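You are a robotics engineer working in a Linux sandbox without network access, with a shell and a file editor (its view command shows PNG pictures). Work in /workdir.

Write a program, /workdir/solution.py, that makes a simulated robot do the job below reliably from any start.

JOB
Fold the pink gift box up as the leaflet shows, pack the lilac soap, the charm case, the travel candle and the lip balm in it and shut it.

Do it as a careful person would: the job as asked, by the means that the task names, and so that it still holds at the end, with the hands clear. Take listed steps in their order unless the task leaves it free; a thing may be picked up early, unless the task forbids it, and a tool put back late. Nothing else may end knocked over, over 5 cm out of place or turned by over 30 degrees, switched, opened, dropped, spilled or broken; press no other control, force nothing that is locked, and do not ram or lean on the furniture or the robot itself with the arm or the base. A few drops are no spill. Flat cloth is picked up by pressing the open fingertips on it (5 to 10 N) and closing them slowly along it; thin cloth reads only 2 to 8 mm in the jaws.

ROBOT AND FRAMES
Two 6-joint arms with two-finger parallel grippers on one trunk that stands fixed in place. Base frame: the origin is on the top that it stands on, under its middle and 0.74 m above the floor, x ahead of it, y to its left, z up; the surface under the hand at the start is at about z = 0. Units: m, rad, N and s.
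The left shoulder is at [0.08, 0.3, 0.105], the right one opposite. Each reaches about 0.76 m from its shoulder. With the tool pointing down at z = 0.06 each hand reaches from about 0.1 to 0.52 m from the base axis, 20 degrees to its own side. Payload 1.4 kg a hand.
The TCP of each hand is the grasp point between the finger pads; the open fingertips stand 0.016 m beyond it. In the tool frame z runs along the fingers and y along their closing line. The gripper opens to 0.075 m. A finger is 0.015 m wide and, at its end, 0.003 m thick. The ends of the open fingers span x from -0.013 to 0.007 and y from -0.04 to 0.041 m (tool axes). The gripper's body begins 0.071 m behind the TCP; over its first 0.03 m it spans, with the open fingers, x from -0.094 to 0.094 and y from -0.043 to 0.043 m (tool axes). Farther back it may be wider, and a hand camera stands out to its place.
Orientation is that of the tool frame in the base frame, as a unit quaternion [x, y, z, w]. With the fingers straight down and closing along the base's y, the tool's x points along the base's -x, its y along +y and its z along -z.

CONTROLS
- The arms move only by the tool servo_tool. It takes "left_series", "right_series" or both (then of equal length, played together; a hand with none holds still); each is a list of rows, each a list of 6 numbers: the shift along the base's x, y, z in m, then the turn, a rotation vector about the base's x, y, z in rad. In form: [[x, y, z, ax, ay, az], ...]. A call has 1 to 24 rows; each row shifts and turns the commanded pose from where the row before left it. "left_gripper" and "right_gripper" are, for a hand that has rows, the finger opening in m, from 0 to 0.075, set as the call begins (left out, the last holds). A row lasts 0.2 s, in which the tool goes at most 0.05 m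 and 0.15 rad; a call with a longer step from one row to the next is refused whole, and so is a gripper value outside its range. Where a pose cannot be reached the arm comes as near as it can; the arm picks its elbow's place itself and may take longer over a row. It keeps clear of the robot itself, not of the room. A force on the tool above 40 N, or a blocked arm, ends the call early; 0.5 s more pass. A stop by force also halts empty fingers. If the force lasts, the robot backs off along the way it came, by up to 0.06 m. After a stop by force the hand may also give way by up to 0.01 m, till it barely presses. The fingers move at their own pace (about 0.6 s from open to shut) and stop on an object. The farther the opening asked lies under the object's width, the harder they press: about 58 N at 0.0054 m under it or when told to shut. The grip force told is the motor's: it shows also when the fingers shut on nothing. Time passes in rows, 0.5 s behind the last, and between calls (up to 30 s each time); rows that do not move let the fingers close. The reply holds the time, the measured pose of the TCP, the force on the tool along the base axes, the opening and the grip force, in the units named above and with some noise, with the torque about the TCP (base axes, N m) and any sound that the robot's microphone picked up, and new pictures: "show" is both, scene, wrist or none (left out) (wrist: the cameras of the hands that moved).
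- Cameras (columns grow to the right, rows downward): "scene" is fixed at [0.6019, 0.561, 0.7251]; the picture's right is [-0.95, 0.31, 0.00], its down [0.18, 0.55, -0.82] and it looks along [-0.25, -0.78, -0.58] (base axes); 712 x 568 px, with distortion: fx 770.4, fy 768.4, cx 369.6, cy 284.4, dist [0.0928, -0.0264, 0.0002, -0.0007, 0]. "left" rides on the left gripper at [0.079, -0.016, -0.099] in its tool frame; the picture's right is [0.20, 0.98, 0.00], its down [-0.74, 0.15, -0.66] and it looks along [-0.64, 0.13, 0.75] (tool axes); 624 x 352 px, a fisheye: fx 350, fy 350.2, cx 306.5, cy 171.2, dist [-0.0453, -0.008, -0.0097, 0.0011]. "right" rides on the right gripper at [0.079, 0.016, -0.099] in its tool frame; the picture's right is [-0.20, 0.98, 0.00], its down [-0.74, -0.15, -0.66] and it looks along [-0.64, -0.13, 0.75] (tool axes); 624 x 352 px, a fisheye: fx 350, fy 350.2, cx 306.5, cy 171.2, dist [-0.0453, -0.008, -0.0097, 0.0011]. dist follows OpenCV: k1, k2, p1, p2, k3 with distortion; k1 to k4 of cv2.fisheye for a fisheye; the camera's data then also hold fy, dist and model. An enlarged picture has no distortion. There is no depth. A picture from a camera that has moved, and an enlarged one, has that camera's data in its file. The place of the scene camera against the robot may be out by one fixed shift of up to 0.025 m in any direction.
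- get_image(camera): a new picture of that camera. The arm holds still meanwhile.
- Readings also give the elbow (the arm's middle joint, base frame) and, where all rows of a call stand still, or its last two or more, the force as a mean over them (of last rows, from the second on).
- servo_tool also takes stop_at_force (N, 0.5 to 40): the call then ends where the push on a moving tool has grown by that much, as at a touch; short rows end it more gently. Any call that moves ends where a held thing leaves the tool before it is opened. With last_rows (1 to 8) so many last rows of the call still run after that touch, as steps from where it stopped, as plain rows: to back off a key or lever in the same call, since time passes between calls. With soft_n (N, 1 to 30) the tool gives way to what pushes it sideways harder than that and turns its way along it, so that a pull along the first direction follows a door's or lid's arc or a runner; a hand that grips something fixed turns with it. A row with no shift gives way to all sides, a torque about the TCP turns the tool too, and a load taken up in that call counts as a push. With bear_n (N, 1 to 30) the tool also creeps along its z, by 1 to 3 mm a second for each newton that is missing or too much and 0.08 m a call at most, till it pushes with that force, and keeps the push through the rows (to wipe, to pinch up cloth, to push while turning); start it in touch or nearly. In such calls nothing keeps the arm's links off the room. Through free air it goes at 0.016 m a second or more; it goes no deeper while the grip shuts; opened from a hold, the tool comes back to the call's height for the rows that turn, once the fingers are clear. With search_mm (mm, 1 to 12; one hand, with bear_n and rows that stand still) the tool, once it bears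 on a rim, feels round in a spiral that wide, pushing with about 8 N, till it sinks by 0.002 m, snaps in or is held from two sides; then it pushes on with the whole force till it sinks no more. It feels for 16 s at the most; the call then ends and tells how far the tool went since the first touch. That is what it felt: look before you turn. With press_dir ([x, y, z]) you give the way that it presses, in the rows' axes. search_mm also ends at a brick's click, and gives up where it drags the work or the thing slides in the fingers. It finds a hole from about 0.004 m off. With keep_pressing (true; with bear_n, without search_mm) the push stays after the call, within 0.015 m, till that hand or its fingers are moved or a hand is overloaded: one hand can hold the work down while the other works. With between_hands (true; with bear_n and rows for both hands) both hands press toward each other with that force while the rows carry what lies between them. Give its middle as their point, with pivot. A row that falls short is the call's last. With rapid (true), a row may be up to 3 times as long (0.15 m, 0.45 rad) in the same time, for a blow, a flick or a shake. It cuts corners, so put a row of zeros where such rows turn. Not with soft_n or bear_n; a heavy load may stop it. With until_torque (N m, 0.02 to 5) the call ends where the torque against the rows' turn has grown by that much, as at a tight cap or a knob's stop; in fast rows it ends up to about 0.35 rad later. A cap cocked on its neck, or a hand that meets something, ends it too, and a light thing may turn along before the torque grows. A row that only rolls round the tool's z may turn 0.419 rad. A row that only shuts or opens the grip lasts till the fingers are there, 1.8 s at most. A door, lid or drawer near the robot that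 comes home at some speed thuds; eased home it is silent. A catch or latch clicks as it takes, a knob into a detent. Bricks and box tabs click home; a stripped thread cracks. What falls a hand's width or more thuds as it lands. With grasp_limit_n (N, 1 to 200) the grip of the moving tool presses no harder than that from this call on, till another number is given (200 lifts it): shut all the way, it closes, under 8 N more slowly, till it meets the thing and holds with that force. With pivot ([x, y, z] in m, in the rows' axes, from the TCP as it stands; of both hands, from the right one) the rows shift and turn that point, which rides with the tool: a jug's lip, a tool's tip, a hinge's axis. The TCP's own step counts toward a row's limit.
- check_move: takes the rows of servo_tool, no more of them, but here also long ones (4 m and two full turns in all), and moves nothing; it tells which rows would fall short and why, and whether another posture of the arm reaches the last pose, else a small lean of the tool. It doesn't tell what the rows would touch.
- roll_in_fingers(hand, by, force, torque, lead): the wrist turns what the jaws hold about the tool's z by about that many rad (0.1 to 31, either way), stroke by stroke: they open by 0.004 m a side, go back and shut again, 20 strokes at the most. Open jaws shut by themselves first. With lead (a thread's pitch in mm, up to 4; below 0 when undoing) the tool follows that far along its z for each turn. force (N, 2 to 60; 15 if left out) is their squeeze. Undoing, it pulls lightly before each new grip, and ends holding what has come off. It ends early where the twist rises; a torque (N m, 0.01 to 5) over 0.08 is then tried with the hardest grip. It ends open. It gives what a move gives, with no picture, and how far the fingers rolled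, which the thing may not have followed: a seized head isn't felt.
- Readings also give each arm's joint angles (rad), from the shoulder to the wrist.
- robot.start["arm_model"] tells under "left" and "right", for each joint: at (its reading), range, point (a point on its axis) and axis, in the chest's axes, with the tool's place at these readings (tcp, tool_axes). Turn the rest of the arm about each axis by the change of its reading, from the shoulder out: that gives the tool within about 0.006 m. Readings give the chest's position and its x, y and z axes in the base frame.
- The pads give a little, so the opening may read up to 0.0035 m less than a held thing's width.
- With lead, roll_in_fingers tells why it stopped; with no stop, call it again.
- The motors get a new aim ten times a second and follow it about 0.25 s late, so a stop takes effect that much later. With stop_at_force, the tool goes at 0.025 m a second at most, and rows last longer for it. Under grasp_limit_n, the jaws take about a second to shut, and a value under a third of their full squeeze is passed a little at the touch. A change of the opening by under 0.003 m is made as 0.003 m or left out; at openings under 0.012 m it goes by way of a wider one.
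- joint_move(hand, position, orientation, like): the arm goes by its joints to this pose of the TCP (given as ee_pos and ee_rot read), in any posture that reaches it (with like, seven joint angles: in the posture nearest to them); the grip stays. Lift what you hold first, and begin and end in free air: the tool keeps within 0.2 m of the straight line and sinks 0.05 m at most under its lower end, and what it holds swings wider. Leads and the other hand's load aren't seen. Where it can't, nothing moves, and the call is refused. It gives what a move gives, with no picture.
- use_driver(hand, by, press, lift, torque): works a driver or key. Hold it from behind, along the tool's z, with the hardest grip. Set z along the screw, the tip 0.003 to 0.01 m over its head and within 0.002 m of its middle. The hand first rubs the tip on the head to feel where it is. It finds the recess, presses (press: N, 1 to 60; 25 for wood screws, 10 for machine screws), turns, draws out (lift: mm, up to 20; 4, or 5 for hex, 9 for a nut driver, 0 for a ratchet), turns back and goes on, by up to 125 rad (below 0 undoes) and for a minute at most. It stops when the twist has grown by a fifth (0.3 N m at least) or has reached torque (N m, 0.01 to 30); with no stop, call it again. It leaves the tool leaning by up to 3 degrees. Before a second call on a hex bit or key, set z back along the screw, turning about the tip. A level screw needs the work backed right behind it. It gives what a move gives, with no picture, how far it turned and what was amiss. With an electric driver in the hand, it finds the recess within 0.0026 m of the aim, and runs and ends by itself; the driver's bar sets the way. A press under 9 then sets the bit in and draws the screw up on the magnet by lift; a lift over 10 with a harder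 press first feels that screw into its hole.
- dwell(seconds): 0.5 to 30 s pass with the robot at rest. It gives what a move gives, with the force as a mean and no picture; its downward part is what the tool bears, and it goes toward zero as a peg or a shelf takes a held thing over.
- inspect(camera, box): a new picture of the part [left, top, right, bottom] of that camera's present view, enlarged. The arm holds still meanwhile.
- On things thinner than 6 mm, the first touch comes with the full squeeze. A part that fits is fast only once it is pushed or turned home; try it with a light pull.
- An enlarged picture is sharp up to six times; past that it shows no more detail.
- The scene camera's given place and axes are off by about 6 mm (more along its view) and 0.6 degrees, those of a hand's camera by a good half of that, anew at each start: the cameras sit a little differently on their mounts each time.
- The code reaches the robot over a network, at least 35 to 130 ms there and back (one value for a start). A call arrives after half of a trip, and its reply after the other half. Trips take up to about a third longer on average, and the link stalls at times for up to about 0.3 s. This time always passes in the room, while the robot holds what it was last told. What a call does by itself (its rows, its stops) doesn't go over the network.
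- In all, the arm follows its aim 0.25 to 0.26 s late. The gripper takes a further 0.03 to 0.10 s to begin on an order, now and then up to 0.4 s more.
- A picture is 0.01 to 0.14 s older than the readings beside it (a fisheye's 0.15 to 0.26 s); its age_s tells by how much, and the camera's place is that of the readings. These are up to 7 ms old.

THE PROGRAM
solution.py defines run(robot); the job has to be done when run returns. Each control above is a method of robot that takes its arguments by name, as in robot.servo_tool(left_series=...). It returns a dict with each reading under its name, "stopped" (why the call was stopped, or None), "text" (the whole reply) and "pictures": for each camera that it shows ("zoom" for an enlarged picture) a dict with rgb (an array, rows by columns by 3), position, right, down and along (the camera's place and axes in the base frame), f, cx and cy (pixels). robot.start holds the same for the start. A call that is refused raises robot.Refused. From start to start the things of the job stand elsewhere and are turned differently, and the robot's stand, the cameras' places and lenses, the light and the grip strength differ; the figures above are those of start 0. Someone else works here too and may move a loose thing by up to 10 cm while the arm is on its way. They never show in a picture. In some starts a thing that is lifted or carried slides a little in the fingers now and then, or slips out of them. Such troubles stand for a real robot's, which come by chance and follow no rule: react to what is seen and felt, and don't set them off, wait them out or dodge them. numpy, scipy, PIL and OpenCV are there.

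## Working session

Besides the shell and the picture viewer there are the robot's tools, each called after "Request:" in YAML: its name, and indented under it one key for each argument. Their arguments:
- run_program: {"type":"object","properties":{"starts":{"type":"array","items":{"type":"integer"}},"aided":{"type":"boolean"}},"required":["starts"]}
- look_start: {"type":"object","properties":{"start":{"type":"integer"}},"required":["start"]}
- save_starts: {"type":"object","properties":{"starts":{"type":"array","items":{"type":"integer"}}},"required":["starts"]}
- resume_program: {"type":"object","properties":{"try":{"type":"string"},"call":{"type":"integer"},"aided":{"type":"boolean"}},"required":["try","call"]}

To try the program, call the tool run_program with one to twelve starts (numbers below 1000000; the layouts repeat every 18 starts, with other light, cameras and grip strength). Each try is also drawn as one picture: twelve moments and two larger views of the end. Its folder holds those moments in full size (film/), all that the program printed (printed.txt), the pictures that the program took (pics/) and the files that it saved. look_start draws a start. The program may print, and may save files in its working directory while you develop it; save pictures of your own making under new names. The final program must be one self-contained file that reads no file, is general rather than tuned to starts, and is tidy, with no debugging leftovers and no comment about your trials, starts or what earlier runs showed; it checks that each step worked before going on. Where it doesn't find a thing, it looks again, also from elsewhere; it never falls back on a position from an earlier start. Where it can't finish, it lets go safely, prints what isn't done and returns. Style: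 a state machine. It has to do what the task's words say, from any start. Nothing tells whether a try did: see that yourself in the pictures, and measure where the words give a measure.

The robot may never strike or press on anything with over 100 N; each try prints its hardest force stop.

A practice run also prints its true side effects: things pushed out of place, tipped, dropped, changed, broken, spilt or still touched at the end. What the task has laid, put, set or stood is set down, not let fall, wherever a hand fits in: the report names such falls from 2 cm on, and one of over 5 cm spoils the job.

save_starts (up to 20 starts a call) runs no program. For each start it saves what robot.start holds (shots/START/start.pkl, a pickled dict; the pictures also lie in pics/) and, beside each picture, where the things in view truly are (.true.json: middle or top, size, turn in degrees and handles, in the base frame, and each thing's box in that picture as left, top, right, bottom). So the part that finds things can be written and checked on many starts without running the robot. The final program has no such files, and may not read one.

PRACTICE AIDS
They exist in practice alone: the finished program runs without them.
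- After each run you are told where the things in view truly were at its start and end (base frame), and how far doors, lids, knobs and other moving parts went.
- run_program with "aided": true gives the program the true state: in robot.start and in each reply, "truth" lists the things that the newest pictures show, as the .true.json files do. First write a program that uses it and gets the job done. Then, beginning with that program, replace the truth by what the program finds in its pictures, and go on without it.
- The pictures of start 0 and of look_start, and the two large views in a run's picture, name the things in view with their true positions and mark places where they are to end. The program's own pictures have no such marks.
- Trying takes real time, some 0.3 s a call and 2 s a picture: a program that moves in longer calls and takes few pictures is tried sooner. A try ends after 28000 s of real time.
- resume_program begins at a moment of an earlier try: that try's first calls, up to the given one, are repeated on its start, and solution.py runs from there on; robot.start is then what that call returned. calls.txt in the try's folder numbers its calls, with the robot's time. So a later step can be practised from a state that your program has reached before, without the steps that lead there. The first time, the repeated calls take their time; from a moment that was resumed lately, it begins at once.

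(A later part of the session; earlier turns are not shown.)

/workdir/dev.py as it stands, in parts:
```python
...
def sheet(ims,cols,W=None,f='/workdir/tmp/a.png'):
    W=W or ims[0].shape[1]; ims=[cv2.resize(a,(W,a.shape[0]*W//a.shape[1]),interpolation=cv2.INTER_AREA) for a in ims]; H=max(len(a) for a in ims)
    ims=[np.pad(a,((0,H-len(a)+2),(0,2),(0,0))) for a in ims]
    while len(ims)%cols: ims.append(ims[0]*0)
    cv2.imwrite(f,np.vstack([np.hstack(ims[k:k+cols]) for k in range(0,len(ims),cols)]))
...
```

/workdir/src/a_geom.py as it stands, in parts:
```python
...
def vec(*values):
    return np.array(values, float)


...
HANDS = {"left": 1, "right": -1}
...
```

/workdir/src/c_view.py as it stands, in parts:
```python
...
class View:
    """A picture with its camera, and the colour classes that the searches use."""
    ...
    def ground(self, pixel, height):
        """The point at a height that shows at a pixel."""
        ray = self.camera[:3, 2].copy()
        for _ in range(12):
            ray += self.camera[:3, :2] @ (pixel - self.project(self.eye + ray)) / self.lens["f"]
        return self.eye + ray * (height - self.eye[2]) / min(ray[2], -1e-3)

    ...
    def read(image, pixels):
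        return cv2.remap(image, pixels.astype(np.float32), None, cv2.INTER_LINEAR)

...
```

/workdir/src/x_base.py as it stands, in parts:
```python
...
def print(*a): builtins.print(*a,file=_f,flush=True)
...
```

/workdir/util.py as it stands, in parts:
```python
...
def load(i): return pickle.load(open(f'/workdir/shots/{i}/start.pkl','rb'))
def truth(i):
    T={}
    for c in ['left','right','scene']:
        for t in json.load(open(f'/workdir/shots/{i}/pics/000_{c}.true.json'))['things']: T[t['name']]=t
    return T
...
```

View /workdir/tmp/a.png

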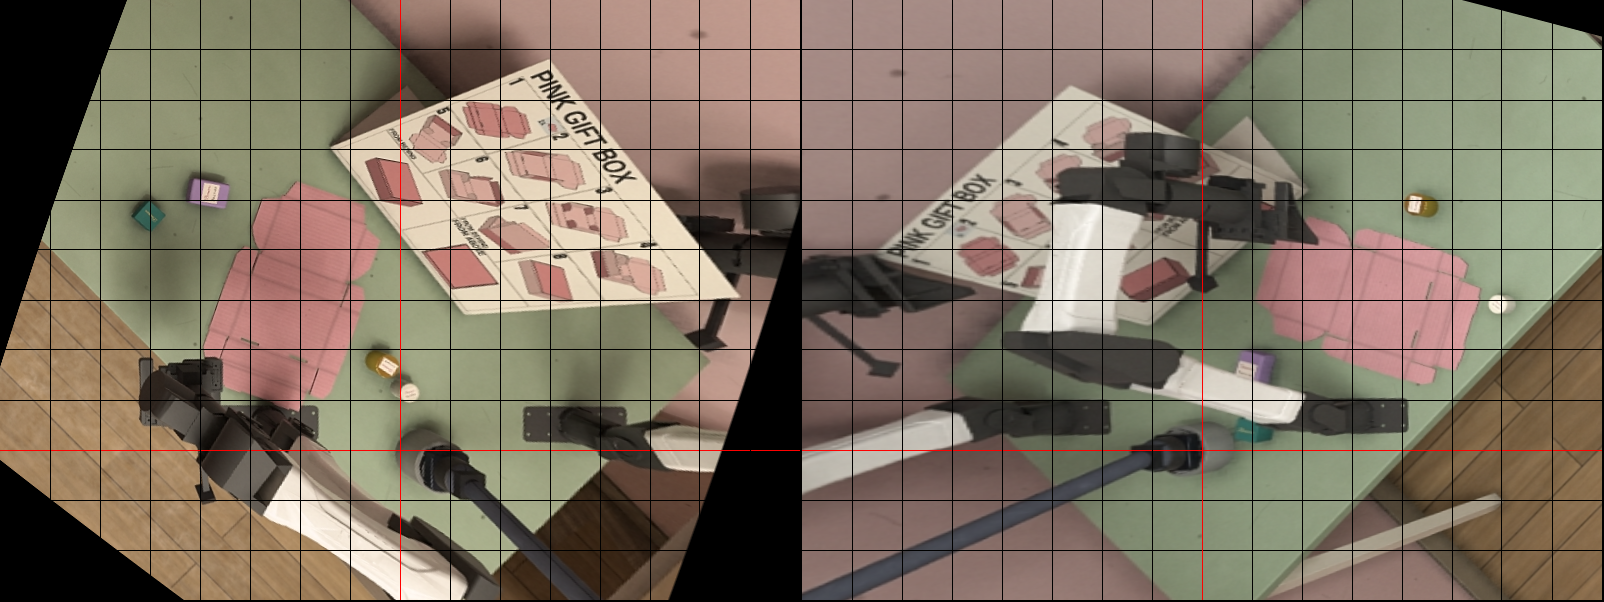

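```bash
cd /workdir
cat > tmp/n2.py <<'EOF'
exec(open('/workdir/dev.py').read())
from util import *
ims=[]
for s,top,bot,box in ((2,[(96,147),(267,14)],[(213,281),(338,146)],(60,0,420,300)),(4,[(447,107),(576,183)],[(395,186),(518,292)],(280,0,640,300))):
    v=View('scene',load(s)['pictures']['scene']); print(s,[v.ground(vec(*p),0.265).round(3) for p in top],[v.ground(vec(*p),0).round(3) for p in bot])
    ims.append(cv2.resize(v.lens['rgb'][box[1]:box[3],box[0]:box[2],::-1],None,fx=2.2,fy=2.2,interpolation=cv2.INTER_CUBIC))
print(truth(2)['leaflet'])
sheet(ims,2)
for s in range(18):
    S=load(s); print(s,np.round(S['pictures']['scene']['position'],2),[np.round(S[h+'_ee_pos'],2).tolist() for h in HANDS])
EOF
python3 tmp/n2.py; cat guard.py
```

```text
2 [array([0.701, 0.019, 0.265]), array([ 0.364, -0.245,  0.265])] [array([0.605, 0.138, 0.   ]), array([ 0.269, -0.136,  0.   ])]
4 [array([0.345, 0.2  , 0.265]), array([ 0.632, -0.12 ,  0.265])] [array([0.216, 0.216, 0.   ]), array([ 0.531, -0.204,  0.   ])]
{'name': 'leaflet', 'centre': [0.5, -0.023, 0.133], 'size': [0.42, 0.193, 0.265], 'yaw': -141.0, 'tilt': 0, 'foot_top_z': [0.0, 0.265], 'box': [92, 9, 338, 284]}
0 [0.6  0.56 0.73] [[0.4, 0.3, 0.12], [0.39, -0.3, 0.12]]
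1 [0.74 0.47 0.63] [[0.4, 0.3, 0.12], [0.4, -0.3, 0.13]]
2 [0.51 0.78 0.9 ] [[0.16, 0.54, 0.13], [0.39, -0.22, 0.12]]
3 [ 0.42 -0.46  0.8 ] [[0.4, 0.3, 0.11], [0.4, -0.3, 0.12]]
4 [ 0.26 -1.58  1.28] [[0.3, 0.24, 0.18], [0.4, -0.3, 0.12]]
5 [0.69 0.59 0.84] [[0.19, 0.63, 0.11], [0.4, -0.3, 0.12]]
6 [ 0.55 -0.84  0.64] [[0.4, 0.3, 0.11], [0.4, -0.3, 0.12]]
7 [0.55 0.55 0.79] [[0.39, 0.29, 0.12], [0.4, -0.3, 0.12]]
8 [ 0.61 -0.89  0.75] [[0.4, 0.3, 0.11], [0.4, -0.3, 0.12]]
9 [0.66 0.46 0.74] [[0.4, 0.3, 0.12], [0.4, -0.3, 0.12]]
10 [0.58 0.43 0.76] [[0.4, 0.3, 0.11], [0.4, -0.3, 0.12]]
11 [0.73 0.92 1.04] [[0.4, 0.3, 0.13], [0.4, -0.3, 0.12]]
12 [ 0.63 -0.37  0.81] [[0.4, 0.29, 0.11], [0.4, -0.3, 0.12]]
13 [0.74 0.52 1.11] [[0.4, 0.3, 0.11], [0.19, -0.63, 0.12]]
14 [ 0.35 -1.    0.65] [[0.4, 0.29, 0.12], [0.4, -0.3, 0.13]]
15 [ 0.63 -0.39  0.78] [[0.4, 0.3, 0.11], [0.4, -0.3, 0.12]]
16 [ 0.64 -0.32  0.83] [[0.19, 0.63, 0.11], [0.4, -0.3, 0.12]]
17 [0.54 0.32 0.91] [[0.4, 0.3, 0.11], [0.4, -0.3, 0.12]]
def parts(h,q):
    T,_=forward(h,q); s=HANDS[h]; R1=turn(q[0]*Z); p2=shoulder(h)+R1@vec(.02,0,0); p3=p2+R1@turn(q[1]*Y)@vec(0,0,.264); R3=R1@turn((q[1]+q[2]-np.pi/2)*Y); p4=p3+R3@vec(.245,0,.06); p5=apply(T,vec(-.044,0,-.1663))
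    L=lambda a,b,n=6: np.linspace(a,b,n)
    return dict(motor=apply(T,L(vec(-.044,0,-.08),vec(-.044,0,-.18))),body=apply(T,np.array([(x,y,-.065) for x in (-.085,-.045,-.005) for y in(-.025,.025)])),cam=apply(T,L(vec(-.02,0,-.12),vec(.085,-.016*s,-.105))),
      wrist=L(p4,p5,3),fore=L(p3+R3@vec(0.04,0,.06),p4),upper=L(p2,p3,12),foot=L(shoulder(h)*(1,1,.3),shoulder(h),4))
MAST=np.r_[np.linspace(vec(0,0,0),vec(0,0,.5),30),[vec(.035*np.cos(a),.035*np.sin(a),z) for a in range(7) for z in (0.02,.06,.1)]]
def dmin(a,b): return norm(a[:,None]-b[None],axis=2).min()
def dists(ql,qr):
    A,B=parts('left',ql),parts('right',qr); K=['motor','body','cam','wrist','fore']
    o={}
    for a in K:
        for b in K: k=tuple(sorted((a,b))); o[k]=min(o.get(k,9),dmin(A[a],B[b]))
    return o
def own(h,q):
    A=parts(h,q); return {**{(a,'mast'):dmin(A[a],MAST) for a in('motor','body','cam','wrist')},**{(a,b):dmin(A[a],A[b]) for a in('motor','body','cam') for b in('upper','foot')}}
```

View /workdir/tmp/a.png

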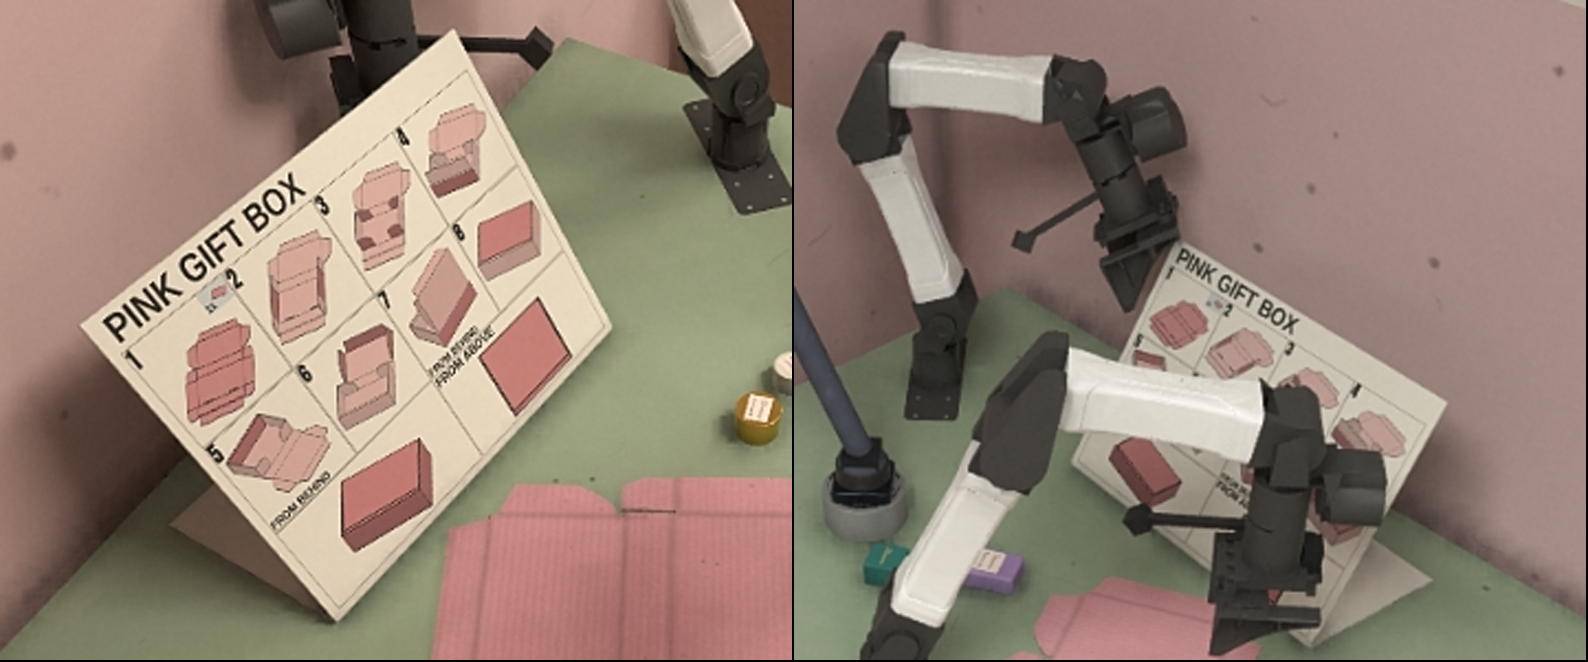

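```bash
cd /workdir && wc -l src/*.py && cat mkdev
```

```text
   166 src/a_geom.py
   143 src/b_box.py
   140 src/c_view.py
   150 src/d_track.py
   107 src/e_find.py
   156 src/f_arms.py
   195 src/g_bench.py
   212 src/gg_gifts.py
   612 src/h_job.py
   121 src/x_base.py
    30 src/y_truth.py
    71 src/z_dev.py
  2103 total
#!/usr/bin/env python3
"""mkdev [last=STATE] [from=RUN:STATE[:k],...] [first=STATE] [extra=file]"""
import sys,glob,pickle,base64,py_compile,zlib
o=dict(a.split('=') for a in sys.argv[1:]); snaps=[]
for spec in filter(None,o.get('from','').split(',')):
    r,st,*k=spec.split(':')
    for d in sorted(glob.glob(f'/workdir/runs/{r}' + ('' if '_start' in r else '*'))):
        L=pickle.load(open(d+'/log.pkl','rb')); c=[(n,b) for n,b in L['snaps'] if pickle.loads(b)['state']==st]; i=int(k[0]) if k else 0
        if len(c)<=i or not c: continue
        n,b=c[i]; e=[e[3] for e in L['log'] if e[0]<=n and 'clock' in e[3]][-1]
        snaps.append((e['clock'],n,base64.b64encode(zlib.compress(b)).decode())); print('resume',d.split('/')[-1],'call',n,'clock',e['clock'])
s=''.join(open(f).read() for f in sorted(glob.glob('/workdir/src/[a-h]*_*.py'))+['/workdir/src/y_truth.py'])
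s+=f"FIRST={o.get('first')!r}; LAST={o.get('last')!r}; SNAP={snaps!r}; OPT={o!r}\n"+open('/workdir/src/z_dev.py').read()
if 'extra' in o: s+=open(o['extra']).read()
open('/workdir/solution.py','w').write(s); py_compile.compile('/workdir/solution.py',doraise=True)
```

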